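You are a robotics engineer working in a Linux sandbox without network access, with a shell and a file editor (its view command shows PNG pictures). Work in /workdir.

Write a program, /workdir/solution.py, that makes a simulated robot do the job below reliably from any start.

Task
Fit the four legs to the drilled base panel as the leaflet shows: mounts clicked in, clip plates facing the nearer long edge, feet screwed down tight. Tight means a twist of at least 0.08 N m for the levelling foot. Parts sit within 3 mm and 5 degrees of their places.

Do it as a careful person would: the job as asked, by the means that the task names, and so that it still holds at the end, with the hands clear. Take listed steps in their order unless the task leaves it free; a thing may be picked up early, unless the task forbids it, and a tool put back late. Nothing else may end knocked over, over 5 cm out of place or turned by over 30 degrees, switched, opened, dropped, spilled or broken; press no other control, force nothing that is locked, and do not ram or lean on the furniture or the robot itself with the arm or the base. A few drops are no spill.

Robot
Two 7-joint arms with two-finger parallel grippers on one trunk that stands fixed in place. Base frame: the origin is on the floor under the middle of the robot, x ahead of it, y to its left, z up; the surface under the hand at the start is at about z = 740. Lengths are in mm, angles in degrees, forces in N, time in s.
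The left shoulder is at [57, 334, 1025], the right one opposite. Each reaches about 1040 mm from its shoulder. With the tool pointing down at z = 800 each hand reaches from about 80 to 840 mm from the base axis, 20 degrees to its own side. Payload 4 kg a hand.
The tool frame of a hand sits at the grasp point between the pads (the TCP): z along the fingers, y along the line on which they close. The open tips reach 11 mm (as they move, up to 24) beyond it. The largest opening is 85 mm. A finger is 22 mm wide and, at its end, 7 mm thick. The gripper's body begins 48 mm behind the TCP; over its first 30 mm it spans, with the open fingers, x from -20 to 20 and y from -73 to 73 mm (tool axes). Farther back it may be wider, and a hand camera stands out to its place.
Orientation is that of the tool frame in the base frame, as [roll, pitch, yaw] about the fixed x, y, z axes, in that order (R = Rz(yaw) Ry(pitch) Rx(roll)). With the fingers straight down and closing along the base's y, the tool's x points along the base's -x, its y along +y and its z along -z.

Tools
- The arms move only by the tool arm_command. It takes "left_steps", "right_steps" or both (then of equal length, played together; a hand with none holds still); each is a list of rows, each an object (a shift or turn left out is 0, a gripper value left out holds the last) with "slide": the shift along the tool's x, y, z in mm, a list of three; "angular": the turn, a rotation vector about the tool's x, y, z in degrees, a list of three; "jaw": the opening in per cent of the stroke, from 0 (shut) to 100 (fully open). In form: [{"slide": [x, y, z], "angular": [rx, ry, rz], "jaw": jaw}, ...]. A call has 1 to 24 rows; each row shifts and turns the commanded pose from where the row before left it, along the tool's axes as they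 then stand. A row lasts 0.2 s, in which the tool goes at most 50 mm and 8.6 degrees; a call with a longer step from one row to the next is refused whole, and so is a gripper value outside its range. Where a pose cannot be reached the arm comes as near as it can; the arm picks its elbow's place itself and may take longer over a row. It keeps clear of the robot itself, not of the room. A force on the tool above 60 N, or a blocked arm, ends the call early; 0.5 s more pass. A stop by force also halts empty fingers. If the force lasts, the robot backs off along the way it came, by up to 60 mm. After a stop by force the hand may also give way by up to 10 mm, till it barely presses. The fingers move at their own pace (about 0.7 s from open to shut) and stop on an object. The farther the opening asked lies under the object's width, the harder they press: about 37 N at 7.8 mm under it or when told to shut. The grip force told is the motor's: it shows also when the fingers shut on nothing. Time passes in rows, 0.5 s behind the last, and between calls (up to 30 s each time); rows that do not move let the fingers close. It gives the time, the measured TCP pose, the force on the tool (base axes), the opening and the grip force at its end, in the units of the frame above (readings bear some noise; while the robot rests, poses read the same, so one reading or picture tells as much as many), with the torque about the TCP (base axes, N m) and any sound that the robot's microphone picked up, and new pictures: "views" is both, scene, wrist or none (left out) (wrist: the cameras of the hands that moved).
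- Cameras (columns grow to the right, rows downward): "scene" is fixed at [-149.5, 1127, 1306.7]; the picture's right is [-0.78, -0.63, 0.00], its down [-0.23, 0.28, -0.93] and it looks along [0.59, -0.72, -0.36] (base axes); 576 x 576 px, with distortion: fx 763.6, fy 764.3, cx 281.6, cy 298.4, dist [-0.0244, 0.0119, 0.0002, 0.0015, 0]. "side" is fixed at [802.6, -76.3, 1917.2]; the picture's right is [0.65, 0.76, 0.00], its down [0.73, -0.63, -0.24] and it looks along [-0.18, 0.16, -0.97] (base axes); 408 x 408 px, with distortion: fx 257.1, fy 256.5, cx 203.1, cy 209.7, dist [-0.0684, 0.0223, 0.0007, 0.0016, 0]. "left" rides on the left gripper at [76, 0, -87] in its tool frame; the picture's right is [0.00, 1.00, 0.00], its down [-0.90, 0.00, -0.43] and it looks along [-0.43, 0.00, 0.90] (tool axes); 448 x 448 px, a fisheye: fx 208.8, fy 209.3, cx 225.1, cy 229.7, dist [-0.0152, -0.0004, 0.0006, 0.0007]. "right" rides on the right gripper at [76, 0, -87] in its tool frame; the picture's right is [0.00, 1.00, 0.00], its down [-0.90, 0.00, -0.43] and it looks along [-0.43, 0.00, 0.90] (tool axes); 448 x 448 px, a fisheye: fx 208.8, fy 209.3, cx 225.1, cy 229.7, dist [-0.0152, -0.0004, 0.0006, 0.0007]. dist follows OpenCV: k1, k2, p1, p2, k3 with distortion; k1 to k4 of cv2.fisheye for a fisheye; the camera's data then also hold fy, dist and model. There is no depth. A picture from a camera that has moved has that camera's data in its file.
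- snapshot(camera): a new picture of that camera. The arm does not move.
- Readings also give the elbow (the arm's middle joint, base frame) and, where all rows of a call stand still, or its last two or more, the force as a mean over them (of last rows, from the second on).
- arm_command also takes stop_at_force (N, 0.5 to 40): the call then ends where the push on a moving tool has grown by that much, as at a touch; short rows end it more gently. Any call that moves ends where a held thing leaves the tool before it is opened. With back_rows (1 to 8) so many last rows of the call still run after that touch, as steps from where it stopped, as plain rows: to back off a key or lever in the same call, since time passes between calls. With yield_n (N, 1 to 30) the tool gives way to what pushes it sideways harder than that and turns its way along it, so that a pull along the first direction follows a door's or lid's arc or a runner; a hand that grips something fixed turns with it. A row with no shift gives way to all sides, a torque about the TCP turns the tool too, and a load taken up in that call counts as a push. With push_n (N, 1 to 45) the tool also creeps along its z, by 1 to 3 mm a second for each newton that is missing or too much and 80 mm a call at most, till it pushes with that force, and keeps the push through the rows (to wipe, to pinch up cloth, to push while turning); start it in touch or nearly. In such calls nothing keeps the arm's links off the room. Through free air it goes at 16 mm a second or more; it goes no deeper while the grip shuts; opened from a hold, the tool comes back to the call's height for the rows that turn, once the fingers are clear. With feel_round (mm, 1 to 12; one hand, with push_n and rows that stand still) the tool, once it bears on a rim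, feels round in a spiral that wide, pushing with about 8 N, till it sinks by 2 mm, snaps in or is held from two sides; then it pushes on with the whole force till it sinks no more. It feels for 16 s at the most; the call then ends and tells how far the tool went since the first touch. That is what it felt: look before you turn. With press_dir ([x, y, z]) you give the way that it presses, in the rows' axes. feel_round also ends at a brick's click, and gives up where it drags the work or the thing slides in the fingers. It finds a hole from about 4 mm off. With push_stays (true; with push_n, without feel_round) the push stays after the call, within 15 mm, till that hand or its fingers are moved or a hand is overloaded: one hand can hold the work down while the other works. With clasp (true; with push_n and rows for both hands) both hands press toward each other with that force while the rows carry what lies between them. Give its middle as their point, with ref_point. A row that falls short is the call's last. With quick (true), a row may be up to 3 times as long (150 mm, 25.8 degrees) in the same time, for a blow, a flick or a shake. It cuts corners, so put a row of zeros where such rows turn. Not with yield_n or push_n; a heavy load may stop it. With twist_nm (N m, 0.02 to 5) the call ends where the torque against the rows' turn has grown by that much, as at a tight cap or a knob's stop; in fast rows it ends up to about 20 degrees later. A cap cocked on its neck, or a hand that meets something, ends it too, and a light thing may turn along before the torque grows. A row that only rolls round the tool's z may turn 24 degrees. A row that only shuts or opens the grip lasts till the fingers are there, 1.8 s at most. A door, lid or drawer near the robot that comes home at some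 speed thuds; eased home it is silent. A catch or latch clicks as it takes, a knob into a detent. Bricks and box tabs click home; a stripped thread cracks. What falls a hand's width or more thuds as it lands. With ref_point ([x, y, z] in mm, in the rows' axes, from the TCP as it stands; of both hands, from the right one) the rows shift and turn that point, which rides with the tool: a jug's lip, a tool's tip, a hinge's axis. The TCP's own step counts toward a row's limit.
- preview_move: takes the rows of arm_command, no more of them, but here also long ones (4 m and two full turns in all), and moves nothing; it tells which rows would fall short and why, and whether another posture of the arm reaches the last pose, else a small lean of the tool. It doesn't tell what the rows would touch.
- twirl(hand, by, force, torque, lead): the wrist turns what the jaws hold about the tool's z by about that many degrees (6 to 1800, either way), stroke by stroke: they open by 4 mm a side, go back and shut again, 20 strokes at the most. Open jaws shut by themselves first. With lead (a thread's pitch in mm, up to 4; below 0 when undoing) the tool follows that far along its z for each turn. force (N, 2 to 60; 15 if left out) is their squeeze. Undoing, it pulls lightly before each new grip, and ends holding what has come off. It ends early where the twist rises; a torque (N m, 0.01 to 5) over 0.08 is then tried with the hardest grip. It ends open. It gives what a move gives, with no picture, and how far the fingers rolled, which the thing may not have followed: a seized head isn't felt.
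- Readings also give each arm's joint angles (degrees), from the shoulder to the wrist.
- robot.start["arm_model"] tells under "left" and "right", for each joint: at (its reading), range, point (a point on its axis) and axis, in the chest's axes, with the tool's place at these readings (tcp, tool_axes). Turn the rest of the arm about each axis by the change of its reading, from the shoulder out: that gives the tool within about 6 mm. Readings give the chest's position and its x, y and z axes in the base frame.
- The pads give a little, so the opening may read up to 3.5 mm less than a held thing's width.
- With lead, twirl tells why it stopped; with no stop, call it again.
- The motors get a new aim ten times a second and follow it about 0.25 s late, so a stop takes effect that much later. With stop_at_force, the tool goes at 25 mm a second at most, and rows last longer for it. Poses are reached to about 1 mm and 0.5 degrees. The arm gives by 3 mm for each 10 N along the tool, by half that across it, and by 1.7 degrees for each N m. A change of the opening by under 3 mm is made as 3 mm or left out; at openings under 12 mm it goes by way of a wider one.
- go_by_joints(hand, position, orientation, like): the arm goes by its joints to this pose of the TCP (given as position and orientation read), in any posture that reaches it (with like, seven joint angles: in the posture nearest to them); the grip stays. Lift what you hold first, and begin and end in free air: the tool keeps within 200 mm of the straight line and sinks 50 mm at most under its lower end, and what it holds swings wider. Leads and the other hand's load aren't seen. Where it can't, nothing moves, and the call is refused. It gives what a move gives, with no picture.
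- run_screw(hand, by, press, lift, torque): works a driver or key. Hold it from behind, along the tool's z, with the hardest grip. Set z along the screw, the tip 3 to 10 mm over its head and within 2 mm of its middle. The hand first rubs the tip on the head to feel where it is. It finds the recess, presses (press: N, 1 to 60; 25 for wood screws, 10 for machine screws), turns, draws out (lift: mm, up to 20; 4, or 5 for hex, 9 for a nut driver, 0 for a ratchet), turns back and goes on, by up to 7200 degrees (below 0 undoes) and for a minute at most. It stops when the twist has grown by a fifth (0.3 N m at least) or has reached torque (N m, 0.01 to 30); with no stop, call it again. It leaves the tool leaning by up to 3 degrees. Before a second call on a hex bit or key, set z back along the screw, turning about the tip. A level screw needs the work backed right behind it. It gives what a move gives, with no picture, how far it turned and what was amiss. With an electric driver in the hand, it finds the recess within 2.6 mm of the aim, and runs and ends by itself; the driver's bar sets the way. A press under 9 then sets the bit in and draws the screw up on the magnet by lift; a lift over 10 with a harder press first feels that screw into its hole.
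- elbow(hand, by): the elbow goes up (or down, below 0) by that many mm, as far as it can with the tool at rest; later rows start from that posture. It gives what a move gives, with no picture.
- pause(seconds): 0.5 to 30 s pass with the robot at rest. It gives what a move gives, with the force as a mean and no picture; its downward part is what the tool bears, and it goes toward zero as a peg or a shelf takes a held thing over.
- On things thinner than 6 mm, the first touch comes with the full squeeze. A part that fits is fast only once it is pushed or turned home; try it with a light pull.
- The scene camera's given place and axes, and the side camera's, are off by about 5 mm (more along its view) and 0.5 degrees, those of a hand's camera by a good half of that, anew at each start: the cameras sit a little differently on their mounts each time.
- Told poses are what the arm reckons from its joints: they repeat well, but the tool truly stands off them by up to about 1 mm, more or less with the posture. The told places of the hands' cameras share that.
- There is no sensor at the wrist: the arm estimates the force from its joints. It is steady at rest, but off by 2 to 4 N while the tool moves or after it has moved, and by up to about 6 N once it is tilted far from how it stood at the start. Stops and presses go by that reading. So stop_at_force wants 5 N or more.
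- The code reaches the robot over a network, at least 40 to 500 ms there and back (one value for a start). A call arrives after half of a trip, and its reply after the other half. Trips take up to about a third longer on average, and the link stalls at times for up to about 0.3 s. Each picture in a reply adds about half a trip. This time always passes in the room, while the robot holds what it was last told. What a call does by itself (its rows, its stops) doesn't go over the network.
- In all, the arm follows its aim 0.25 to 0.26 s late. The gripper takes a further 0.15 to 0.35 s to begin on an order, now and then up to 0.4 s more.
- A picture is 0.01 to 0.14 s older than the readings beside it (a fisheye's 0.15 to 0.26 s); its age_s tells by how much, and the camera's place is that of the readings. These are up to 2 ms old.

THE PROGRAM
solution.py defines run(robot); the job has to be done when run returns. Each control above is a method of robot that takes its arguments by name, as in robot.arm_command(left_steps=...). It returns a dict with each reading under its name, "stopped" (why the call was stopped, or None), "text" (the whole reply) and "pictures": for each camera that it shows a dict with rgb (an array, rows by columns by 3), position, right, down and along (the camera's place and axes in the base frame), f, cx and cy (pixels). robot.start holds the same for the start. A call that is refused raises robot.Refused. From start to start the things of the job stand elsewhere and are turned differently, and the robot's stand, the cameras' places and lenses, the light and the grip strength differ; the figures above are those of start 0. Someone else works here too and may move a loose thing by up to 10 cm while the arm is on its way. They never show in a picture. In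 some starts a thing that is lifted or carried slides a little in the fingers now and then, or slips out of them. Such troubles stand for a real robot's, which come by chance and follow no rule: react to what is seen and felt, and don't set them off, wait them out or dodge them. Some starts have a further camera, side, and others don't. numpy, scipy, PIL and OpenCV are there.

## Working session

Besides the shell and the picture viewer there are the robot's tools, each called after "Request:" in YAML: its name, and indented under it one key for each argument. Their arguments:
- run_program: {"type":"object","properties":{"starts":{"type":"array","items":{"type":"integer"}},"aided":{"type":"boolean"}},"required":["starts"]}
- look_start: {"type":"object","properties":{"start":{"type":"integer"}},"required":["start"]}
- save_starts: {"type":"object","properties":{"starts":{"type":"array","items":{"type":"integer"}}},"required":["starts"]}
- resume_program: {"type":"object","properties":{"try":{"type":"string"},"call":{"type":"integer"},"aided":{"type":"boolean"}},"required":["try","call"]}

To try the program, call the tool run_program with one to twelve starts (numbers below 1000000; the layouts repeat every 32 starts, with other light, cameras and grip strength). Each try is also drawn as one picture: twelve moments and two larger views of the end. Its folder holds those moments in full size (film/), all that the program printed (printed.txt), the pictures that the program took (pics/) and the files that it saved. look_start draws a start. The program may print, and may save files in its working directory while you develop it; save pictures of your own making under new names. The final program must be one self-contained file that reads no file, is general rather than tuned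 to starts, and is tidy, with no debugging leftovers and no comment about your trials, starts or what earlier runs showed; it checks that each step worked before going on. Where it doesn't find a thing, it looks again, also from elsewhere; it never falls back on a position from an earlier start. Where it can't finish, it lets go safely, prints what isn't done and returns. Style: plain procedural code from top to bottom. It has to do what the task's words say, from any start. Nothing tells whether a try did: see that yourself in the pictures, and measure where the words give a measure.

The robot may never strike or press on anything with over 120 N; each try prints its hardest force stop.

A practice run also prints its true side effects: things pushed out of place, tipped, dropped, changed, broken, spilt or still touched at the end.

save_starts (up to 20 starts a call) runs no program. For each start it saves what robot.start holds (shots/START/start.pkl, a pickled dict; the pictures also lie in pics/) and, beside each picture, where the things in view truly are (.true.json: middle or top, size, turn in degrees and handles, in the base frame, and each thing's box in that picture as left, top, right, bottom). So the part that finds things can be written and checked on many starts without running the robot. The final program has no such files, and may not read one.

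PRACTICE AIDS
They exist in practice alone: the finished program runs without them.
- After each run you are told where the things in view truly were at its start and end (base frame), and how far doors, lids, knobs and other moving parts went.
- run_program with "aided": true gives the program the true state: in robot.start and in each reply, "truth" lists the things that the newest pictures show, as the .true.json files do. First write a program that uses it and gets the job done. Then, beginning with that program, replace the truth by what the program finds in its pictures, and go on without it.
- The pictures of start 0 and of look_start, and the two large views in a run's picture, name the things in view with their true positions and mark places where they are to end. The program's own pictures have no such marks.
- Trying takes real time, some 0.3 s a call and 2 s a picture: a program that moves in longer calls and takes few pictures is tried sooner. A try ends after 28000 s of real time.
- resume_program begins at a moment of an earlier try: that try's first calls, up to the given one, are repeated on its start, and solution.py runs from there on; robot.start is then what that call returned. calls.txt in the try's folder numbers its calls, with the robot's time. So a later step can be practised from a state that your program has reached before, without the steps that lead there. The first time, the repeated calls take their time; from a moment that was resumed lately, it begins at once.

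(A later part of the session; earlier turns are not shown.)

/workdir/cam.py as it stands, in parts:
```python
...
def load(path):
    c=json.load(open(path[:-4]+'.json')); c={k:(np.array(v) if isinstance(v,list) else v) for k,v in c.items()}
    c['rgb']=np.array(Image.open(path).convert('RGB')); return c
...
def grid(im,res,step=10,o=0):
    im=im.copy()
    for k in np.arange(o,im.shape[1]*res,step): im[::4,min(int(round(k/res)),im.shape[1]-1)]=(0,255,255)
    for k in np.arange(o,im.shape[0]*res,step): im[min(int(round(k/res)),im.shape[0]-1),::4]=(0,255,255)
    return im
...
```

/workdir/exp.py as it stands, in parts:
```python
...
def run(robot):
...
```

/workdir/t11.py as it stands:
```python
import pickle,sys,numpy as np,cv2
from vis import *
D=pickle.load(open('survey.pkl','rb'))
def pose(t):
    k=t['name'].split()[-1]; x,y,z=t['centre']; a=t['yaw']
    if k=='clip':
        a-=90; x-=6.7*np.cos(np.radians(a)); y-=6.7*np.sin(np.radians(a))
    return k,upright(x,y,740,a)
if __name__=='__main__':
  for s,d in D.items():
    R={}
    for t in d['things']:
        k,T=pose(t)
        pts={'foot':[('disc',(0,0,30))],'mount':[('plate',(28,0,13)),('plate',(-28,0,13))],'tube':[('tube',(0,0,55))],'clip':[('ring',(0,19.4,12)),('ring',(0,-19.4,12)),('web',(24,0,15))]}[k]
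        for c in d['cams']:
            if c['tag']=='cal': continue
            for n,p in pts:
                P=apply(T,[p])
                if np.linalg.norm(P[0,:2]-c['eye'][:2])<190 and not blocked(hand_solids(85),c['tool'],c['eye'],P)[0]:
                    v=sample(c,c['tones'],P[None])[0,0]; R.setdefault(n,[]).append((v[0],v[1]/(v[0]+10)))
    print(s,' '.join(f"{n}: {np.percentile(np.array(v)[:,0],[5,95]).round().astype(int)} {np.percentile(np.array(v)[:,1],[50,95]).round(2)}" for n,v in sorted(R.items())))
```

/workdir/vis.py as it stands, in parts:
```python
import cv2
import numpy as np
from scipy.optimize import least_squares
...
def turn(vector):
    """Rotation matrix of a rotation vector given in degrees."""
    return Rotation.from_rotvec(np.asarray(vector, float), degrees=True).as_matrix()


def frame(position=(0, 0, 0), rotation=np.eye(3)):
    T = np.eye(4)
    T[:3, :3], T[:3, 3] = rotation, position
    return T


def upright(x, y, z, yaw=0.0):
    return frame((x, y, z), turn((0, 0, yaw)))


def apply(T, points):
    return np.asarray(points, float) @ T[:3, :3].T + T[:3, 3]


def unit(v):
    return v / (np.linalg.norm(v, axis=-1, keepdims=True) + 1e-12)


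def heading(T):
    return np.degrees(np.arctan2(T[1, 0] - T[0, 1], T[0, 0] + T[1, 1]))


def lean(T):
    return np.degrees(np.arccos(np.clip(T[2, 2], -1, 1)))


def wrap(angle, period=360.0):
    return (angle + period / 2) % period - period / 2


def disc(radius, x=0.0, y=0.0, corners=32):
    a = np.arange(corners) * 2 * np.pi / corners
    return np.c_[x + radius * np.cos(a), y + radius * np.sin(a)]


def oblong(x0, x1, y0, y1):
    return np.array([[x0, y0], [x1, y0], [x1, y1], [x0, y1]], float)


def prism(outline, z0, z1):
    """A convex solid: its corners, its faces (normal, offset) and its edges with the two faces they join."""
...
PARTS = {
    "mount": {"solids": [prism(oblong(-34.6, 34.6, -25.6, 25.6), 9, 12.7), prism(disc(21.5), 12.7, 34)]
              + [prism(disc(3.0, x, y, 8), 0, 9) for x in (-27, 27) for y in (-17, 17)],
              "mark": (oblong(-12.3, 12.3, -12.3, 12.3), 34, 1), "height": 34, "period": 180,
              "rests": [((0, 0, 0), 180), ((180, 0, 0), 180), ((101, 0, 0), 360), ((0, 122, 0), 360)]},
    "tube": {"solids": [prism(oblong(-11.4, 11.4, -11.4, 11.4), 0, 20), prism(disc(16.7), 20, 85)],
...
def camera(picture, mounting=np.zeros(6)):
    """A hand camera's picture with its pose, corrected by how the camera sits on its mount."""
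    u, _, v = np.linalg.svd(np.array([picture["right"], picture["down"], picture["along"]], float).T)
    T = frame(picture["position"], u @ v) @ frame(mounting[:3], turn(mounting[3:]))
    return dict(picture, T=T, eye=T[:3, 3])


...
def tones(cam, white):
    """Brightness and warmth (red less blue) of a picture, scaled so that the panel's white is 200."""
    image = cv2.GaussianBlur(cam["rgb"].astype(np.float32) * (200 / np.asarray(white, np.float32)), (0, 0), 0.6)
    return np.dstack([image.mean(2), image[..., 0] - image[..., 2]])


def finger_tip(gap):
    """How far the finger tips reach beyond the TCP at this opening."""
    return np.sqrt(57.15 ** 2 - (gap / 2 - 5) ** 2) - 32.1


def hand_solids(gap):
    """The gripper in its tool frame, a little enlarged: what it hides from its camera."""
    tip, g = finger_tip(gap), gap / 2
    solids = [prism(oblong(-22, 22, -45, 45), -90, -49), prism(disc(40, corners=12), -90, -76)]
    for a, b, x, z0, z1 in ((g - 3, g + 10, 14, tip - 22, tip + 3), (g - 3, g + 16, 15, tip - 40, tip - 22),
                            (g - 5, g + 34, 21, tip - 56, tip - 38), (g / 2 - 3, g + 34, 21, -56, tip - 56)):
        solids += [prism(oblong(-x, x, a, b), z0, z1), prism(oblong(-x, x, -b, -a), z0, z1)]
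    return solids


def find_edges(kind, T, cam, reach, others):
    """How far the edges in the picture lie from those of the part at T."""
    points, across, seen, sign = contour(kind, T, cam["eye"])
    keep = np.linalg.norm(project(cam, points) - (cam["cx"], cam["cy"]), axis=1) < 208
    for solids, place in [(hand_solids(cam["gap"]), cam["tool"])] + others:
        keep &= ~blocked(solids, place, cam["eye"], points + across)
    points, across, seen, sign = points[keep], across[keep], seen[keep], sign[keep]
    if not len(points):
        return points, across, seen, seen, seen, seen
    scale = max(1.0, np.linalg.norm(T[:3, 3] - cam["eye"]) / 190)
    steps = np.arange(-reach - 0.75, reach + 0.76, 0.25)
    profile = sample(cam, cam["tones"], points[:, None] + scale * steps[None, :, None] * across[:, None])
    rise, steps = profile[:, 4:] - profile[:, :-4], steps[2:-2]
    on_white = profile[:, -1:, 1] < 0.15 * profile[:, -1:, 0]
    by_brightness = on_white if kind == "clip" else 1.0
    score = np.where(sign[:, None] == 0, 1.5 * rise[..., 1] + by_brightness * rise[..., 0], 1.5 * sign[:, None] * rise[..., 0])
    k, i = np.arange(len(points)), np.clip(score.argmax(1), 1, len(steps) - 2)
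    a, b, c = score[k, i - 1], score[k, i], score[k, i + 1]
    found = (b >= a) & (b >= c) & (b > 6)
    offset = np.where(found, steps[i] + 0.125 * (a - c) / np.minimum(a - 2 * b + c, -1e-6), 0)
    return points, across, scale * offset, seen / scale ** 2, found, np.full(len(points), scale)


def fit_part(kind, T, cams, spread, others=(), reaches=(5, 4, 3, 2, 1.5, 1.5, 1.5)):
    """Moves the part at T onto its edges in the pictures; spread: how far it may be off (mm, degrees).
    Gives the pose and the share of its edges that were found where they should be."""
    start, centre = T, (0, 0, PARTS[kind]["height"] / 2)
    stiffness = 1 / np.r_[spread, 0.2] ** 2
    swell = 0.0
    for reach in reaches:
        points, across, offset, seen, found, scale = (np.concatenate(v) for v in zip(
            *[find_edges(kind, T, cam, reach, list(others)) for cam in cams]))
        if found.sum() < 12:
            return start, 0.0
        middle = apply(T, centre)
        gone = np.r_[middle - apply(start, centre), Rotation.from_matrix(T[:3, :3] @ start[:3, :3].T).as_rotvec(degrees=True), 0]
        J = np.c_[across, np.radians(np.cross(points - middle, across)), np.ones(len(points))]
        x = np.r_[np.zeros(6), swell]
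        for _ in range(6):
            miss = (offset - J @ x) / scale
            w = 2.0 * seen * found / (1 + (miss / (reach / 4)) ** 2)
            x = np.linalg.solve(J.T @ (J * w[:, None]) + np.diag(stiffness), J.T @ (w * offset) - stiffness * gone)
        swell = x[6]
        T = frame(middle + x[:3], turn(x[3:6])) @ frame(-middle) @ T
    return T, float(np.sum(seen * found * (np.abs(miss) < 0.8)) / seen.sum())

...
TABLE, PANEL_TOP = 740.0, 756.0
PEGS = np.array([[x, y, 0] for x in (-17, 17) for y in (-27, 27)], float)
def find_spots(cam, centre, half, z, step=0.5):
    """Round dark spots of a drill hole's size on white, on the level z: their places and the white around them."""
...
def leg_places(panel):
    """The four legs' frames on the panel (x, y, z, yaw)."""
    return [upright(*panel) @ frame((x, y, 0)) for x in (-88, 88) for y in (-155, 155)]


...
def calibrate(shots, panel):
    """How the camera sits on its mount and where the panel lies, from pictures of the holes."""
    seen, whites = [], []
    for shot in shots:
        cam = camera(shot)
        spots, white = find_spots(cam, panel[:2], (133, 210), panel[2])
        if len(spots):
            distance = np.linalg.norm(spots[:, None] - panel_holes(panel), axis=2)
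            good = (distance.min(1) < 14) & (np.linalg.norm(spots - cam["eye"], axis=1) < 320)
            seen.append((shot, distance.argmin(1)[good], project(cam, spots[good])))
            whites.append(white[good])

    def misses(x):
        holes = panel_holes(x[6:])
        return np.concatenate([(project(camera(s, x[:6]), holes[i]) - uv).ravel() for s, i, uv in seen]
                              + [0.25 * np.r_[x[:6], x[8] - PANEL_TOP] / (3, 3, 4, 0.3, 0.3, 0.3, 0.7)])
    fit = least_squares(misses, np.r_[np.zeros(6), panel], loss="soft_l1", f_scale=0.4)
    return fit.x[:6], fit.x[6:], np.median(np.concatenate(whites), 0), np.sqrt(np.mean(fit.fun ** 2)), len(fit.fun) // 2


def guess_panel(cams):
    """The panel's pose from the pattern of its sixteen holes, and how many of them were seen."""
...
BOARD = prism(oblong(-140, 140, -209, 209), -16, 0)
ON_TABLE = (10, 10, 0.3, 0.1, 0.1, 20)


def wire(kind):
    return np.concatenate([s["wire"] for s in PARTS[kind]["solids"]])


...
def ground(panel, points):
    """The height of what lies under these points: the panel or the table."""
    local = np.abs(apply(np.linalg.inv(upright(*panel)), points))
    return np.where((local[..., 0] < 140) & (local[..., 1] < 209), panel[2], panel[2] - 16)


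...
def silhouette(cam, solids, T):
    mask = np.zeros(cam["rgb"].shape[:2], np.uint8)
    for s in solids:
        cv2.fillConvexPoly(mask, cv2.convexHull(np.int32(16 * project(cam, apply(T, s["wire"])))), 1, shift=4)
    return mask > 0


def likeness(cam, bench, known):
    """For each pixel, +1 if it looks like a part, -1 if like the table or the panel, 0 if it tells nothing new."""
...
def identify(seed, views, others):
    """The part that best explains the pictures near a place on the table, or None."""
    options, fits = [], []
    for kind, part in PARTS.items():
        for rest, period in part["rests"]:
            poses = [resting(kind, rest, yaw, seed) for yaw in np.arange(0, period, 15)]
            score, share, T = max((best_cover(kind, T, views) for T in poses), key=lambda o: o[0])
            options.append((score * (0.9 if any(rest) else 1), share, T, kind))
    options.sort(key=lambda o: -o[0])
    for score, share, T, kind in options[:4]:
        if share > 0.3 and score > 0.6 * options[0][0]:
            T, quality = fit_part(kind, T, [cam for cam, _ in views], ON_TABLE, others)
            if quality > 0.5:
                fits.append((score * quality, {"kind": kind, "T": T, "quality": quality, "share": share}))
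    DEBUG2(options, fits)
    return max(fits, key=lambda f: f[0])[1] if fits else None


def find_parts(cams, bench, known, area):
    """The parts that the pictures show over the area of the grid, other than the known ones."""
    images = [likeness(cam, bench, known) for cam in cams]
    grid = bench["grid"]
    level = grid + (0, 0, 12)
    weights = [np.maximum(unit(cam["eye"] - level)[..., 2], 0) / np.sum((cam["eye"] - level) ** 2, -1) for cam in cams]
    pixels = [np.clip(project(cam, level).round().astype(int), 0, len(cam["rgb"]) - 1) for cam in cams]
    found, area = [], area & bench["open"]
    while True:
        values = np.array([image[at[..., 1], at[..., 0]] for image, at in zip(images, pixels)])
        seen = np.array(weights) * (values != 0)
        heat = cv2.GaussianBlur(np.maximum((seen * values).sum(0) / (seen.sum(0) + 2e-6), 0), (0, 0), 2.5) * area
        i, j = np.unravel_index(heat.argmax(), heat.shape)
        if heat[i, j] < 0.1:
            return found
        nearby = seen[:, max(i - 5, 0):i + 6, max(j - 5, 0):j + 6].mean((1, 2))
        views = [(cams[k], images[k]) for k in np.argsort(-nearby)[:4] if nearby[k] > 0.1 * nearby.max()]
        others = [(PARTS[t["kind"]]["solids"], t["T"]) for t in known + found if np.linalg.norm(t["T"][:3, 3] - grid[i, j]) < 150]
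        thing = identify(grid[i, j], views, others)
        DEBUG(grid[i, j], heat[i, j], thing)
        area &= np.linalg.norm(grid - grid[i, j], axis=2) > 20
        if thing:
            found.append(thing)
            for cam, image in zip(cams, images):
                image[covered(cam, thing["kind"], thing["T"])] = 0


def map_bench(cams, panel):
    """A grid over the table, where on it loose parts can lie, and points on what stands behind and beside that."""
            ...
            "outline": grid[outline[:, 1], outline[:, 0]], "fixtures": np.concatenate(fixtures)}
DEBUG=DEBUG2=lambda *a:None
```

View /workdir/v/a.png

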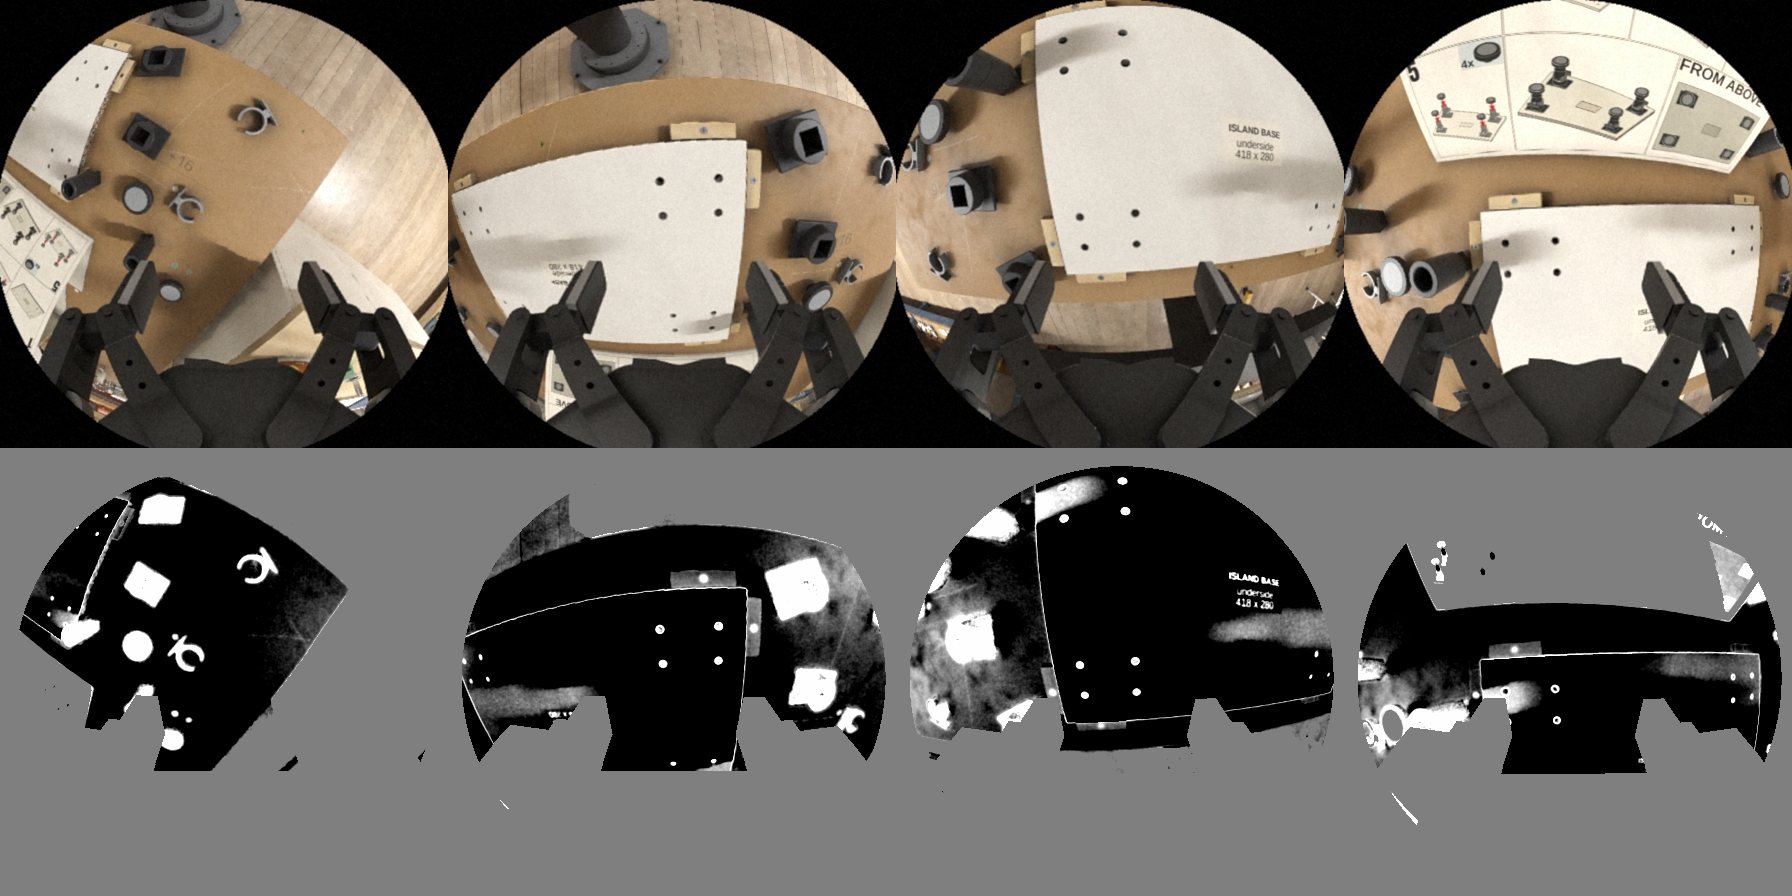

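```bash
cd /workdir; python - <<'E'
s=open('vis.py').read()
s=s.replace("DEBUG=DEBUG2=lambda *a:None\n","").replace("    DEBUG2(options, fits)\n","").replace("        DEBUG(grid[i, j], heat[i, j], thing)\n","        log('seed', grid[i, j], heat[i, j], thing)\n")
s=s.replace("import cv2\n","from functools import lru_cache\n\nimport cv2\n",1)
s=s.replace('''def hand_solids(gap):
    """The gripper in its tool frame, a little enlarged: what it hides from its camera."""''','''@lru_cache(maxsize=None)
def hand_solids(gap):
    """The gripper in its tool frame, about 3 mm enlarged."""''')
s=s.replace("(g - 5, g + 34, 21, tip - 56, tip - 38), (g / 2 - 3, g + 34, 21, -56, tip - 56)","(g - 5, g + 34, 21, tip - 56, tip - 38), (g / 2 - 3, max(g + 34, 66), 21, -78, tip - 56)")
s=s.replace("def find_edges(kind, T, cam, reach, others):","def find_edges(kind, T, cam, reach, others, outline):")
s=s.replace('''(cam["cx"], cam["cy"]), axis=1) < 208
''','''(cam["cx"], cam["cy"]), axis=1) < 208
    keep &= (sign != 0) | outline
''')
s=s.replace("others=(), reaches=(5, 4, 3, 2, 1.5, 1.5, 1.5)):","others=(), outline=True):").replace("    for reach in reaches:","    for reach in (5, 4, 3, 2, 1.5, 1.5, 1.5):").replace("reach, list(others)) for","reach, list(others), outline) for")
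s=s.replace('''def wire(kind):''','''@lru_cache(maxsize=None)
def wire(kind):''')
open('vis.py','w').write(s)
E
cat > mot.py <<'E'

# ---------------------------------------------------------------- moving an arm

SIDE = {"left": 1, "right": -1}
DOWN = np.diag([-1.0, 1.0, -1.0])
WRIST, SPAN = 309.5, 730.0
HAND_BACK = [prism(disc(48, corners=12), -260, -76), prism(oblong(30, 105, -28, 28), -130, -66)]

state = {}
optics = {}
bench = {}
things = []


class Trouble(Exception):
    """A step did not work out; it can be tried again."""


def note(reply):
    state.update(reply)
    return reply


def tool_pose(hand):
    return frame(state[hand + "_position"], Rotation.from_euler("xyz", state[hand + "_orientation"], degrees=True).as_matrix())


def gap_of(hand):
    return round(state[hand + "_finger_gap"])


def pointing(position, yaw, tilt=(0, 0, 0)):
    """A tool pose: fingers down and camera toward the robot, then turned by yaw, then tilted."""
    return frame(position, turn(tilt) @ turn((0, 0, yaw)) @ DOWN)


def raised(T, height):
    return frame((0, 0, height)) @ T


def shoulder(hand):
    return np.asarray(state["chest position"]) + np.array([60, 330 * SIDE[hand], 0]) @ np.asarray(state["chest axes"])


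def bearing(hand, position):
    x, y, _ = position - shoulder(hand)
    return np.degrees(np.arctan2(y, x))


def waypoint(hand, T, roll=172):
    """A tool pose as position, yaw and tilt, with the yaw counted so that the wrist's roll is nearest to this one."""
    axis = np.cross((0, 0, -1), T[:3, 2])
    tilt = unit(axis) * np.degrees(np.arctan2(np.linalg.norm(axis), -T[2, 2]))
    near = bearing(hand, apply(T, (0, 0, -WRIST))) + SIDE[hand] * roll
    return np.r_[T[:3, 3], near + wrap(heading(turn(-tilt) @ T[:3, :3] @ DOWN) - near), tilt]


def here(hand):
    return waypoint(hand, tool_pose(hand), 172 - state[hand + "_joint angles"][6])


def within_reach(hand, T):
    """The pose, leaning outward about the TCP by as much as the arm's length asks."""
    wrist, root = -T[:3, 2], shoulder(hand) - T[:3, 3]
    far = np.linalg.norm(root)
    widest = np.arccos(np.clip((WRIST ** 2 + far ** 2 - SPAN ** 2) / (2 * WRIST * far), -1, 1))
    excess = max(np.degrees(np.arccos(wrist @ root / far) - widest), 0)
    return frame(T[:3, 3], turn(excess * unit(np.cross(wrist, root))) @ T[:3, :3])


def strain(hand, T, beyond=0):
    """How awkward a tool pose is for the arm; infinite if it is out of reach by more than beyond."""
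    wrist = apply(T, (0, 0, -WRIST))
    span, point = np.linalg.norm(wrist - shoulder(hand)), waypoint(hand, T)
    roll, tilt = abs(SIDE[hand] * (point[3] - bearing(hand, wrist)) - 172), np.linalg.norm(point[4:])
    if not 290 < span < SPAN + beyond or roll > 168 or tilt > 58:
        return np.inf
    return (max(span - 660, 0) / 35) ** 2 + 2 * (roll / 168) ** 4 + tilt / 10


def path(hand, waypoints, step):
    """Tool poses along the waypoints, with a halt at each."""
    poses = []
    for a, b in zip(waypoints, waypoints[1:]):
        length = max(np.linalg.norm(b[:3] - a[:3]) / step, (abs(b[3] - a[3]) + np.linalg.norm(b[4:] - a[4:])) / 8)
        if length > 0.001:
            poses += [within_reach(hand, pointing(w[:3], w[3], w[4:])) for w in np.linspace(a, b, int(length) + 2)[1:]]
            poses += poses[-1:]
    return poses


def rows_along(T, poses):
    rows = []
    for goal in poses:
        while T is not goal:
            change = np.linalg.inv(T) @ goal
            slide, angular = change[:3, 3], Rotation.from_matrix(change[:3, :3]).as_rotvec(degrees=True)
            parts = np.ceil(max(np.linalg.norm(slide) / 49, np.linalg.norm(angular) / 8.5, 1))
            rows.append({"slide": (slide / parts).tolist(), "angular": (angular / parts).tolist()})
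            T = goal if parts == 1 else T @ frame(slide / parts, turn(angular / parts))
    return rows


def play(robot, hand, rows, **options):
    """Runs the rows; gives the reason if they were stopped. Raises Trouble if what was held is gone."""
    state["heard"] = ""
    for i in range(0, len(rows), 24):
        reply = note(robot.arm_command(**{hand + "_steps": rows[i:i + 24]}, **options))
        log('play', hand, reply, options)
        if reply["stopped"]:
            if "left the tool" in reply["stopped"]:
                raise Trouble("the part slipped out of the fingers")
            return reply["stopped"]
    return None


def move(robot, hand, goal, step=25, **options):
    """Goes straight to a pose nearby."""
    start = here(hand)
    end = waypoint(hand, goal)
    end[3] = start[3] + wrap(end[3] - start[3])
    return play(robot, hand, rows_along(tool_pose(hand), path(hand, [start, end], step)) + [{}], **options)


def set_jaws(robot, hand, gap):
    play(robot, hand, [{"jaw": min(gap / 0.85, 100)}])


def press(robot, hand, force, rows, **options):
    """Pushes straight down with this force while the rows run."""
    down = -tool_pose(hand)[2, :3]
    return play(robot, hand, rows, push_n=force, press_dir=down.tolist(), **options)

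# ---------------------------------------------------------------- keeping clear

def obstacles(but=()):
    """Points on all that stands on the table, but for these things."""
    if not bench:
        return np.zeros((0, 3))
    clouds = [apply(t["T"], wire(t["kind"])) for t in things if not any(t is other for other in but)]
    return np.concatenate(clouds + [bench["fixtures"], apply(upright(*bench["panel"]), BLOCKS["wire"])])


def clearance(solids, T, cloud):
    """How near the solids placed at T come to the points, up to 30 mm."""
    points = apply(np.linalg.inv(T), cloud)
    points = points[(np.abs(points[:, :2]).max(1) < 140) & (points[:, 2] < 130)]
    return min((points @ s["normals"].T - s["offsets"]).max(1).min(initial=30) for s in solids)


def load_solid(kind, hold):
    """A box round the part held, in the tool frame."""
    points = apply(hold, wire(kind))
    low, high = points.min(0), points.max(0)
    return prism(oblong(low[0], high[0], low[1], high[1]), low[2], high[2])


def route(hand, start, end, height):
    """Up, across and down; what lies beside the leaflet is left and approached from the front."""
    corners = []
    for point in (start, end):
        above = np.r_[point[:2], height, point[3:]]
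        corners.append([point, above, np.r_[min(point[0], state["front"]), above[1:]]])
    return corners[0] + corners[1][::-1]


def travel(robot, hand, goal, load=None):
    """Takes the hand to a pose by the lowest way that is clear for it and for its load."""
    start, end, cloud = here(hand), waypoint(hand, goal), obstacles()
    solids = hand_solids(gap_of(hand)) + HAND_BACK + ([load] if load else [])
    lowest = max(start[2], end[2], 0 if load else TABLE + 145)
    heights = lowest + np.arange(0, 160, 8)
    room = []
    for height in heights:
        across = path(hand, route(hand, start, end, height)[1:-1], 20)
        room.append(min((clearance(solids, T, cloud) for T in across), default=30))
        if room[-1] > 11:
            break
    corners = route(hand, start, end, heights[np.argmax(room)])
    log('travel', hand, heights[np.argmax(room)], max(room))
    stopped = play(robot, hand, rows_along(tool_pose(hand), path(hand, corners, 36 if load else 45)) + [{}])
    miss = np.linalg.inv(tool_pose(hand)) @ within_reach(hand, goal)
    if stopped or np.linalg.norm(miss[:3, 3]) > 8 or Rotation.from_matrix(miss[:3, :3]).magnitude() > 0.1:
        raise Trouble("the %s arm did not get to its place (%s)" % (hand, stopped or "out of reach"))


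def station(hand, x, y, height, roll, tilt=0):
    """A pose over the table, from the panel's middle toward the hand's own side, leaning outward by tilt."""
    position = np.r_[state["middle"] + (x, SIDE[hand] * y), TABLE + height]
    way = bearing(hand, position)
    return pointing(position, way + SIDE[hand] * roll, turn((0, 0, way)) @ (0, -tilt, 0))


def park(robot, hand):
    goal = station(hand, -190, 440, 250, 120)
    if np.linalg.norm(tool_pose(hand)[:3, 3] - goal[:3, 3]) > 20:
        travel(robot, hand, goal)


def take_over(robot, hand):
    """Gets the other hand out of the way and opens this one."""
    park(robot, "left" if hand == "right" else "right")
    if gap_of(hand) < 80:
        set_jaws(robot, hand, 85)

# ---------------------------------------------------------------- looking

def snap(robot, hand):
    picture = robot.snapshot(camera=hand)["pictures"][hand]
    return dict(picture, tool=tool_pose(hand), gap=gap_of(hand))


def develop(hand, shot):
    cam = camera(shot, optics[hand]["mounting"])
    return dict(cam, tones=tones(cam, optics[hand]["white"]))


def look(robot, hand):
    return develop(hand, snap(robot, hand))


def shots_from(robot, hand, stations):
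    shots = []
    for place in stations:
        travel(robot, hand, station(hand, *place))
        shots.append(snap(robot, hand))
        log('shot', hand, 'station', shots[-1], place)
    return shots


def neighbours(position, but=()):
    """The things near a place, as solids whose outlines are not to be mixed up with those sought."""
    return [(PARTS[t["kind"]]["solids"], t["T"]) for t in things
            if np.linalg.norm(t["T"][:2, 3] - position[:2]) < 220 and not any(t is other for other in but)]


NEAR_VIEWS = [(-40, 250, 245, 10), (-20, 460, 245, 10)]
HOLE_VIEWS = [(-70, 140, 120, 10), (-70, 140, 120, 100), (-70, 140, 120, 190), (0, 120, 120, 280), (90, 120, 130, 190, 25)]
PANEL_VIEWS = [(0, 60, 200, 60), (-40, 130, 200, 170)]
FAR_VIEWS = [(140, 280, 210, 180, 30), (130, 450, 210, 180, 30)]


def find_panel(robot):
    """The panel's rough pose, from the hand cameras' first pictures or from further ones."""
    cams = [camera(robot.start["pictures"][hand]) for hand in SIDE]
    state.update(middle=np.array([600.0, 0.0]), front=700)
    for hand, place in (("left", (-60, 170, 260, 20)), ("right", (-60, 170, 260, 20)), (None, None)):
        score, panel = guess_panel(cams)
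        if score > 12:
            state.update(middle=panel[:2], front=panel[0] + 100)
            return panel
        if hand:
            cams += [camera(shot) for shot in shots_from(robot, hand, [place])]
    raise Trouble("the drilled panel was not found")


def explore(robot):
    """Finds the panel, calibrates each hand's camera on its holes, and maps the table and the parts."""
    guess, cams = find_panel(robot), []
    for hand in SIDE:
        take_over(robot, hand)
        shots = shots_from(robot, hand, NEAR_VIEWS + HOLE_VIEWS + FAR_VIEWS)
        mounting, panel, white, miss = calibrate(shots[len(NEAR_VIEWS):-len(FAR_VIEWS)], guess)
        log('calibrated', hand, mounting, panel, white, miss)
        if miss > 1:
            raise Trouble("the holes in the panel were not seen well enough")
        optics[hand] = {"mounting": mounting, "panel": panel, "white": white}
        cams += [develop(hand, shot) for shot in shots]
    bench.update(map_bench(cams, np.mean([optics[hand]["panel"] for hand in SIDE], 0)))
    things[:] = find_parts(cams, bench, [], bench["open"])
    log('things', things)


def survey(robot, hand):
    """Looks over the hand's side of the table anew, each time from somewhat different places."""
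    take_over(robot, hand)
    state["surveys"] = state.get("surveys", 0) + 1
    shift = 30 * np.array([np.cos(2.4 * state["surveys"]), np.sin(2.4 * state["surveys"])]) - (10, 0)
    places = [(x + shift[0], y + shift[1], *rest) for x, y, *rest in NEAR_VIEWS + PANEL_VIEWS + FAR_VIEWS]
    cams = [develop(hand, shot) for shot in shots_from(robot, hand, places)]
    outward = SIDE[hand] * (bench["grid"][..., 1] - state["middle"][1])
    things[:] = [t for t in things if t.get("leg") or SIDE[hand] * (t["T"][1, 3] - state["middle"][1]) < -90]
    things.extend(find_parts(cams, bench, things, outward > -110))
    log('things', things)


def has_changed(cam, around):
    """Whether the picture shows a loose part gone from its place, or one newly come near these places."""
    image = likeness(cam, bench, [])
    for thing in things:
        values = image[silhouette(cam, PARTS[thing["kind"]]["solids"], thing["T"])]
        if not thing.get("leg") and np.count_nonzero(values) > 400 and values.sum() < -0.4 * np.count_nonzero(values):
            log('gone', thing, values.sum() / np.count_nonzero(values))
            return True
    area = np.any([np.linalg.norm(bench["grid"][..., :2] - p[:2], axis=2) < 110 for p in around], 0)
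    return bool(find_parts([cam], bench, things, area, 0.25))
E
python - <<'E'
s=open('/workdir/vis.py').read()
s=s.replace("def find_parts(cams, bench, known, area):","def find_parts(cams, bench, known, area, faintest=0.12):").replace("if heat[i, j] < 0.1:","if heat[i, j] < faintest:")
s=s.replace("ON_TABLE = (","BLOCKS = prism(oblong(-160, 160, -229, 229), -16, 0)\nON_TABLE = (")
s=s.replace("np.sqrt(np.mean(fit.fun ** 2)), len(fit.fun) // 2","np.sqrt(np.mean(fit.fun ** 2))")
s=s.replace('''
    def misses(x):''','''    if sum(len(uv) for _, _, uv in seen) < 16:
        return np.zeros(6), panel, None, np.inf

    def misses(x):''')
open('/workdir/vis.py','w').write(s)
E
```

```text
(no output)
```

```bash
cd /workdir; cat > job.py <<'E'

# ---------------------------------------------------------------- choosing a grip

# Width between the pads, height of the point gripped, how far the tips go past it, and the lowest they may come.
GRIPS = {"mount": (43, 25, 10, 14), "tube": (34, 65, 13, 1.5), "clip": (42.5, 8, 6, 1.5), "foot": (53.5, 22, 13, 1.5)}
# Height of a part's base over the panel where it first meets its seat, and where it is home.
SEATS = {"mount": (0, -9), "tube": (25, 5.5), "clip": (90.5, 25), "foot": (90.5, 74)}


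def grips(kind, T, pitches):
    """Tool poses, in the part's frame, that grip it across its axis, each with a cost."""
    width, height, depth, lowest = GRIPS[kind]
    for azimuth in (0, 180, -12, 12, 168, 192) if kind == "clip" else range(0, 360, 15):
        for pitch in pitches:
            centre = frame((0, 0, height), turn((0, 0, azimuth)) @ turn((0, pitch, 0)) @ DOWN)
            axes = (T @ centre)[2, :3]
            if axes[2] > -0.55 or abs(axes[1]) > 0.2:
                continue
            for beyond in np.arange(depth, 2, -1.0):
                tips = apply(centre, [(x, y * (width / 2 + 7), beyond) for x in (-11, 11) for y in (-1, 1)])
                over = apply(T, tips)
                if tips[:, 2].min() > lowest and np.min(over[:, 2] - ground(bench["panel"], over)) > 1.2:
                    askew = kind != "foot" and azimuth % 90 != 0
                    yield centre @ frame((0, 0, beyond - finger_tip(width))), 1.5 * askew + 0.3 * (depth - beyond)
                    break


def crowding(solids, T, cloud):
    room = clearance(solids + HAND_BACK, T, cloud)
    return 30 / (room + 2) if room > -0.5 else np.inf


def plan(hand, thing, pitches, goals, cost_at):
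    """The cheapest way for the hand to take the thing to one of the goals; cost_at(goal, grip) prices that end."""
    kind, T, cloud = thing["kind"], thing["T"], obstacles([thing])
    starts, best = [], {"cost": np.inf}
    for grip, cost in grips(kind, T, pitches):
        cost += strain(hand, T @ grip) + pitch_of(grip) * (0.4 if max(pitches) < 20 else 0.02)
        if cost < np.inf:
            extra, opening = min((crowding(hand_solids(round(GRIPS[kind][0] + more)), T @ grip, cloud) + 20 / more, more) for more in (10, 20))
            starts.append((cost + extra, grip, GRIPS[kind][0] + opening))
    for cost, grip, opening in sorted(starts, key=lambda s: s[0])[:60]:
        for goal in goals if cost < best["cost"] else ():
            total = cost + cost_at(goal, grip)
            if total < best["cost"]:
                best = {"cost": total, "hand": hand, "thing": thing, "grip": grip, "opening": opening, "goal": goal}
    return best


def pitch_of(grip):
    return 180 - lean(grip)


def seat_of(leg, kind):
    return leg["place"] @ upright(0, 0, SEATS[kind][1], {"mount": 90, "clip": leg["facing"]}.get(kind, 0))


def over_seat(kind, goal, height):
    """The pose of a part this far above where it first meets its seat."""
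    return raised(goal, SEATS[kind][0] - SEATS[kind][1] + height)


def beside_seat(kind, goal, grip):
    """The tool pose from which the camera sees both the part in the hand and, straight below it, its seat."""
    tool = over_seat(kind, goal, 20) @ grip
    return frame(-70 * unit(tool[:3, 0] * (1, 1, 0))) @ tool


def plan_fitting(leg, thing):
    hand, kind = leg["hand"], thing["kind"]
    fingers = hand_solids(round(GRIPS[kind][0] + 12))
    cloud = obstacles([thing] + [t for t in things if t.get("leg") is leg])
    cloud = cloud[np.linalg.norm(cloud[:, :2] - leg["place"][:2, 3], axis=1) < 230]

    def cost_at(goal, grip):
        beside = beside_seat(kind, goal, grip)
        cost = strain(hand, over_seat(kind, goal, 4) @ grip, 20 if kind == "foot" else 0) + strain(hand, beside, 25) / 3
        if cost == np.inf or kind == "foot":
            return cost
        return cost + crowding(fingers, goal @ grip, cloud) + crowding(fingers + [load_solid(kind, np.linalg.inv(grip))], beside, cloud)
    goals = [seat_of(leg, kind) @ upright(0, 0, 0, yaw) for yaw in range(0, 360, PARTS[kind]["period"])]
    return plan(hand, thing, (0,) if kind == "foot" else (0, -5, 5, -10, 10), goals, cost_at)


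def staging_places(hand, kind, but=()):
    """Upright poses for a part on the free middle of the panel, best first."""
    cloud, panel = obstacles(but), upright(*optics[hand]["panel"])
    places = [panel @ frame((x, SIDE[hand] * y, 0)) for x in (-30, 30, -85) for y in (20, -30)]
    return sorted(places, key=lambda T: -min(np.linalg.norm(cloud[:, :2] - T[:2, 3], axis=1).min(), 85))


def plan_staging(hand, thing):
    place = staging_places(hand, thing["kind"], [thing])[0]
    cloud, fingers = obstacles([thing]), hand_solids(round(GRIPS[thing["kind"]][0] + 12))
    cloud = cloud[np.linalg.norm(cloud[:, :2] - place[:2, 3], axis=1) < 260]

    def cost_at(goal, grip):
        cost = strain(hand, goal @ grip)
        return cost if cost == np.inf else cost + crowding(fingers, goal @ grip, cloud)
    goals = [place @ upright(0, 0, 0, yaw) for yaw in range(0, 360, 30)]
    return plan(hand, thing, range(-55, 56, 5), goals, cost_at)

# ---------------------------------------------------------------- handling a part

def fit_turned(kind, T, cams, spread, others, yaws):
    """The best of the fits that begin with the part turned by each of these angles about its own axis."""
    return max((fit_part(kind, T @ upright(0, 0, 0, yaw), cams, spread, others) for yaw in yaws), key=lambda fit: fit[1])


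def pick_up(robot, move_plan):
    """Grips the planned thing after a close look at it; gives its pose in the tool frame."""
    hand, thing, grip = move_plan["hand"], move_plan["thing"], move_plan["grip"]
    kind = thing["kind"]
    width, height = GRIPS[kind][:2]
    rise = max(TABLE + 145 - (thing["T"] @ grip)[2, 3], 45)
    take_over(robot, hand)
    travel(robot, hand, raised(thing["T"] @ grip, rise))
    cam = look(robot, hand)
    T, quality = fit_part(kind, thing["T"], [cam], (5, 5, 0.3, 0.1, 0.1, 5), neighbours(thing["T"][:3, 3], [thing]))
    log('shot', hand, 'pick', cam, (kind, thing["T"], T, quality))
    way = np.linspace(T[:3, 3], move_plan["goal"][:3, 3], 4)
    if quality < 0.55 or np.linalg.norm(T[:3, 3] - thing["T"][:3, 3]) > 8 or has_changed(cam, way):
        raise Trouble("things are not where they were")
    thing["T"] = T
    set_jaws(robot, hand, move_plan["opening"])
    move(robot, hand, raised(T @ grip, rise - 10))
    if move(robot, hand, T @ grip, step=10, stop_at_force=12):
        raise Trouble("the fingers met something on the way to the " + kind)
    set_jaws(robot, hand, 0)
    things[:] = [t for t in things if t is not thing]
    if abs(state[hand + "_finger_gap"] - width + 1) > 4:
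        raise Trouble("the fingers did not close on the " + kind)
    hold = np.linalg.inv(tool_pose(hand)) @ T
    return frame((0, -apply(hold, (0, 0, height))[1], 0)) @ hold


def measure_hold(kind, hold, cam):
    """The part's pose in the tool frame as the hand's camera sees it."""
    T = cam["tool"] @ hold
    yaws = (0, -22, 22, 45) if kind == "tube" else (0,)
    T, quality = fit_turned(kind, T, [cam], (2.5, 2.5, 0.7, 1, 1, 8), neighbours(T[:3, 3]), yaws)
    log('hold', kind, hold, np.linalg.inv(cam["tool"]) @ T, quality)
    return np.linalg.inv(cam["tool"]) @ T


def tool_for(hand, goal, hold):
    """The tool pose that puts the part held at the goal."""
    tool = within_reach(hand, goal @ np.linalg.inv(hold))
    return frame(goal[:3, 3] - (tool @ hold)[:3, 3]) @ tool


def let_go(robot, hand, kind):
    """Opens the fingers a little and draws them straight up."""
    set_jaws(robot, hand, GRIPS[kind][0] + 12)
    T = tool_pose(hand)
    move(robot, hand, raised(T, max(TABLE + 150 - T[2, 3], 40)), step=15)
    set_jaws(robot, hand, 85)


def stage(robot, move_plan):
    """Stands a part upright on the middle of the panel, where it can be gripped from above."""
    hand, kind, goal = move_plan["hand"], move_plan["thing"]["kind"], move_plan["goal"]
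    hold = pick_up(robot, move_plan)
    travel(robot, hand, tool_for(hand, raised(goal, 15), hold), load_solid(kind, hold))
    cam = look(robot, hand)
    log('shot', hand, 'stage', cam, (kind, hold))
    measure_hold(kind, hold, cam)
    move(robot, hand, tool_for(hand, raised(goal, -2), hold), step=2, stop_at_force=6)
    T = tool_pose(hand) @ hold
    let_go(robot, hand, kind)
    things.append({"kind": kind, "T": upright(*T[:2, 3], goal[2, 3], heading(T))})


def choose(robot, leg, kind, legs):
    """A plan for taking a part of this kind to the leg; one that is out of reach or toppled is staged first."""
    hand = leg["hand"]
    wanted = sum(other["hand"] == hand and kind not in other["fitted"] for other in legs)
    for _ in range(3):
        loose = sorted((t for t in things if t["kind"] == kind and not t.get("leg")), key=lambda t: -SIDE[hand] * t["T"][1, 3])
        direct = [plan_fitting(leg, t) for t in loose[:wanted] if lean(t["T"]) < 10]
        best = min(direct, key=lambda p: p["cost"], default={"cost": np.inf})
        log('plan', 'direct', best)
        if best["cost"] < 45:
            return best
        best = min((plan_staging(h, t) for t in loose[:wanted] for h in SIDE), key=lambda p: p["cost"], default=best)
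        log('plan', 'staging', best)
        if best["cost"] == np.inf:
            break
        stage(robot, best)
    raise Trouble("no %s was found that can be gripped" % kind)

# ---------------------------------------------------------------- fitting a part

def locate_seat(leg, kind, cam):
    """Moves the leg's place to where the picture shows what takes this part: holes, socket or tube mouth."""
    place = leg["place"]
    if kind == "mount":
        holes = apply(place, PEGS)
        spots = find_spots(cam, place[:2, 3], (40, 50), place[2, 3], 0.25)[0]
        shifts = [s - h for h in holes for s in spots if np.linalg.norm(s - h) < 7]
        shift, seen = np.mean(shifts or [np.zeros(3)], 0), len(shifts) >= 3
        log('seat', kind, shift, len(shifts))
    else:
        below = "mount" if kind == "tube" else "tube"
        T, quality = fit_part(below, seat_of(leg, below), [cam], (3, 3, 0.3, 0.05, 0.05, 0.5), outline=below == "mount")
        shift, seen = T[:3, 3] - place[:3, 3], quality > 0.5
        log('seat', kind, shift, quality)
    if not seen:
        raise Trouble("the seat for the %s was not seen" % kind)
    leg["place"] = frame((shift[0], shift[1], 0)) @ place


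def height_of(leg, hold):
    """How high over the panel the base of the part in the hand is."""
    log('height', (tool_pose(leg["hand"]) @ hold), leg["place"])
    return (tool_pose(leg["hand"]) @ hold)[2, 3] - leg["place"][2, 3]


def enter(robot, leg, kind, hold):
    """Lowers the part into its seat with a light push, and feels round for the way in if it bears on the rim."""
    hand, (entry, home) = leg["hand"], SEATS[kind]
    press(robot, hand, 7, [{}] * 6)
    if height_of(leg, hold) > entry - 1.3 and kind == "tube":
        press(robot, hand, 7, [{"angular": [0, 0, 2 * way]} for way in [1] * 4 + [-1] * 8 + [1] * 4])
    if height_of(leg, hold) > entry - 1.3:
        press(robot, hand, 12, [{}] * 4, feel_round=3)
    if height_of(leg, hold) > entry - 1.3:
        raise Trouble("the %s did not go into its seat" % kind)


def push_home(robot, leg, kind, hold):
    for force in (20, 32, 45) if kind == "mount" else (8, 12, 20):
        press(robot, leg["hand"], force, [{}] * (22 if kind == "clip" and force == 8 else 8))
        if height_of(leg, hold) < SEATS[kind][1] + 2 and (kind != "mount" or "snap" in state["text"] or force == 45):
            return
    raise Trouble("the %s did not go home" % kind)


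def screw_down(robot, leg, hold):
    for _ in range(4):
        reply = note(robot.twirl(hand=leg["hand"], by=720, force=20, torque=0.15, lead=4))
        log('play', leg["hand"], reply, 'twirl')
        height_of(leg, hold)
        if reply["stopped"] and "twist" in reply["stopped"]:
            return
    raise Trouble("the foot did not come tight")


def fit_to_leg(robot, leg, kind, legs):
    move_plan = choose(robot, leg, kind, legs)
    hand, hold = leg["hand"], pick_up(robot, move_plan)
    travel(robot, hand, beside_seat(kind, move_plan["goal"], np.linalg.inv(hold)), load_solid(kind, hold))
    cam = look(robot, hand)
    log('shot', hand, 'aim', cam, (kind, hold, leg["place"]))
    hold = measure_hold(kind, hold, cam)
    locate_seat(leg, kind, cam)
    goal, held = seat_of(leg, kind), tool_pose(hand) @ hold
    twist = heading(held) - heading(goal)
    goal = goal @ upright(0, 0, 0, twist if kind == "foot" else twist - wrap(twist, PARTS[kind]["period"]))
    move(robot, hand, tool_for(hand, over_seat(kind, goal, 15), hold))
    move(robot, hand, tool_for(hand, over_seat(kind, goal, 3), hold), step=5, stop_at_force=8)
    height_of(leg, hold)
    enter(robot, leg, kind, hold)
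    if kind == "foot":
        screw_down(robot, leg, hold)
    else:
        push_home(robot, leg, kind, hold)
    let_go(robot, hand, kind)
    cam = look(robot, hand)
    log('shot', hand, 'check', cam, (kind, goal))
    things.append({"kind": kind, "T": goal, "leg": leg})
    leg["fitted"].append(kind)


def recover(robot, hand):
    """Frees the hand after a mishap and looks at the table anew."""
    T = tool_pose(hand)
    set_jaws(robot, hand, min(gap_of(hand) + 14, 85))
    move(robot, hand, raised(T, max(TABLE + 150 - T[2, 3], 20)), step=15)
    survey(robot, hand)

# ---------------------------------------------------------------- the job

def run(robot):
    note(robot.start)
    log('start', robot)
    explore(robot)
    legs = []
    for hand, index in (("left", 1), ("left", 3), ("right", 0), ("right", 2)):
        legs.append({"name": ("near " if index < 2 else "far ") + hand, "hand": hand, "fitted": [],
                     "place": leg_places(optics[hand]["panel"])[index], "facing": 180 if index < 2 else 0})
    for kind in ("mount", "tube", "clip", "foot"):
        legs.reverse()
        for leg in legs:
            for attempt in range(4):
                try:
                    log('step', kind, leg["name"], attempt)
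                    fit_to_leg(robot, leg, kind, legs)
                    break
                except Trouble as trouble:
                    print("%s leg, %s: %s" % (leg["name"], kind, trouble))
                    recover(robot, leg["hand"])
            else:
                log('end')
                return
    for hand in SIDE:
        park(robot, hand)
    log('end')
E
cat > dev.py <<'E'

# ---- dev
import pickle, time, traceback, os
np.set_printoptions(precision=2, suppress=True, linewidth=200)
LOG=[]; OUT=[]
def show(T): return f"{T[:3,3].round(1).tolist()} y{heading(T):.1f} t{np.degrees(T[:2,2]).round(1).tolist()}"
def say(*a):
    line=f"{state.get('time',0):6.1f} "+' '.join(str(x) for x in a)
    with open('trace.txt','a') as f: f.write(line+'\n')
def log(what,*a):
    if what=='start':
        robot=a[0]; snap0=robot.snapshot
        def snapshot(**k):
            r=snap0(**k); state['truth']=r.get('truth'); return r
        try: robot.snapshot=snapshot
        except Exception as e: say('no hook',e)
        state['wall']=time.time()
    elif what=='play':
        h,r,o=a
        extra=[l for l in r['text'].split('\n') if not l.startswith(('left_','right_','time','chest','left j','right j','truth'))]
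        if o or r['stopped'] or extra:
            o={k:v for k,v in o.items() if k!='press_dir'} if isinstance(o,dict) else o
            say('   ',h[0],o,state[h+'_position'],state[h+'_orientation'],'F',state[h+'_wrist_force'],'gap',state[h+'_finger_gap'],'q4',state[h+'_joint angles'][3],'q7',state[h+'_joint angles'][6],[e[:110] for e in extra])
    elif what=='shot':
        h,tag,cam,info=a
        LOG.append(dict({k:v for k,v in cam.items() if k not in('tones','T','eye')},hand=h,tag=tag,info=info,time=state['time'],truth=state.get('truth'),things=[dict(kind=t['kind'],T=t['T'],leg=bool(t.get('leg'))) for t in things]))
        if tag=='pick': say(f'#{len(LOG)-1} pick',info[0],show(info[1]),'->',show(info[2]),round(info[3],2))
        elif tag!='station': say(f'#{len(LOG)-1}',tag)
    elif what=='seed':
        t=a[2]
        if t is None or bench and things: say('  seed',a[0],round(float(a[1]),2),t and (t['kind'],show(t['T']),round(t['quality'],2),round(t['share'],2)))
    elif what=='things': say('things',len(a[0]),[(t['kind'][0],int(t['T'][0,3]),int(t['T'][1,3]))+((round(lean(t['T'])),) if lean(t['T'])>5 else ()) for t in a[0] if not t.get('leg')])
    elif what=='plan':
        p=a[1]; say('plan',a[0],round(p['cost'],1),*((p['hand'],show(p['thing']['T']),'pitch',round(pitch_of(p['grip'])),'open',p['opening'],'pick',waypoint(p['hand'],p['thing']['T']@p['grip']).round(),'goal',waypoint(p['hand'],p['goal']@p['grip']).round()) if 'grip' in p else ()))
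    elif what=='hold':
        F=frame(rotation=DOWN); say('hold',a[0],show(F@a[1]),'->',show(F@a[2]),round(a[3],2))
    elif what=='height': say('  at',show(np.linalg.inv(a[1])@a[0]))
    elif what=='gone': say('gone',a[0]['kind'],show(a[0]['T']),a[1])
    elif what=='travel':
        if a[2]<11: say('travel tight',*a)
    elif what=='end':
        pickle.dump(dict(log=LOG,optics=optics,bench=bench),open('log.pkl','wb')); say('end wall',round(time.time()-state['wall']))
    else: say(what,*a)
_print=print
def print(*a): say('PRINT',*a); _print(*a)
_run=run
def run(robot):
    try: _run(robot)
    except Exception:
        print(traceback.format_exc()[-900:]); log('end')
E
cat > build.sh <<'E'
#!/bin/bash
cd /workdir; cat vis.py mot.py job.py dev.py $1 > solution.py; cp solution.py sol.py; python -c "import sol"
E
chmod +x build.sh; ./build.sh
cat > t16.py <<'E'
# offline: plan all moves for the true layouts
import sys,time,pickle,json
import sol
from sol import *
from t11 import pose,D
sol.log=lambda *a:None
st=pickle.load(open('shots/0/start.pkl','rb')); note(st)
for s in map(int,sys.argv[1:]):
    d=D[s]; bench.clear(); bench.update(map_bench(d['cams'],d['panel'])); state.update(middle=d['panel'][:2],front=d['panel'][0]+100)
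    for h in SIDE: optics[h]=dict(panel=d['panel'])
    things[:]=[dict(kind=k,T=T) for k,T in map(pose,d['things'])]
    legs=[{"name": ("near " if index < 2 else "far ") + hand, "hand": hand, "fitted": [],"place": leg_places(d['panel'])[index], "facing": 180 if index < 2 else 0} for hand, index in (("left", 1), ("left", 3), ("right", 0), ("right", 2))]
    out=[];t0=time.time()
    def stage(robot,p):
        out.append(f"S{p['cost']:.0f}/{pitch_of(p['grip']):.0f}"); p['thing']['T']=p['goal']
    sol.stage=stage
    for kind in ("mount","tube","clip","foot"):
        legs.reverse(); out.append('|')
        for leg in legs:
            try: p=choose(None,leg,kind,legs)
            except Trouble as e: out.append('FAIL'); continue
            out.append(f"{p['cost']:.0f}"+(f"/{pitch_of(p['grip']):.0f}" if pitch_of(p['grip'])>1 else '')); p['thing'].update(T=p['goal'],leg=leg); leg['fitted'].append(kind)
    print(s,' '.join(out),f'{time.time()-t0:.0f}s',flush=True)
E
sed -i 's/^from vis import \*/from sol import */' t11.py; export OMP_NUM_THREADS=1; (python t16.py 0 1 2 5 7 12 13 > o1.txt & python t16.py 16 17 18 19 23 27 31 > o2.txt; wait); cat o1.txt o2.txt
```

```text
Traceback (most recent call last):
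  File "/workdir/t16.py", line 23, in <module>
    print(s,' '.join(out),f'{time.time()-t0:.0f}s',flush=True)
    ~~~~~^^^^^^^^^^^^^^^^^^^^^^^^^^^^^^^^^^^^^^^^^^^^^^^^^^^^^
TypeError: print() got an unexpected keyword argument 'flush'
Traceback (most recent call last):
  File "/workdir/t16.py", line 23, in <module>
    print(s,' '.join(out),f'{time.time()-t0:.0f}s',flush=True)
    ~~~~~^^^^^^^^^^^^^^^^^^^^^^^^^^^^^^^^^^^^^^^^^^^^^^^^^^^^^
TypeError: print() got an unexpected keyword argument 'flush'
```

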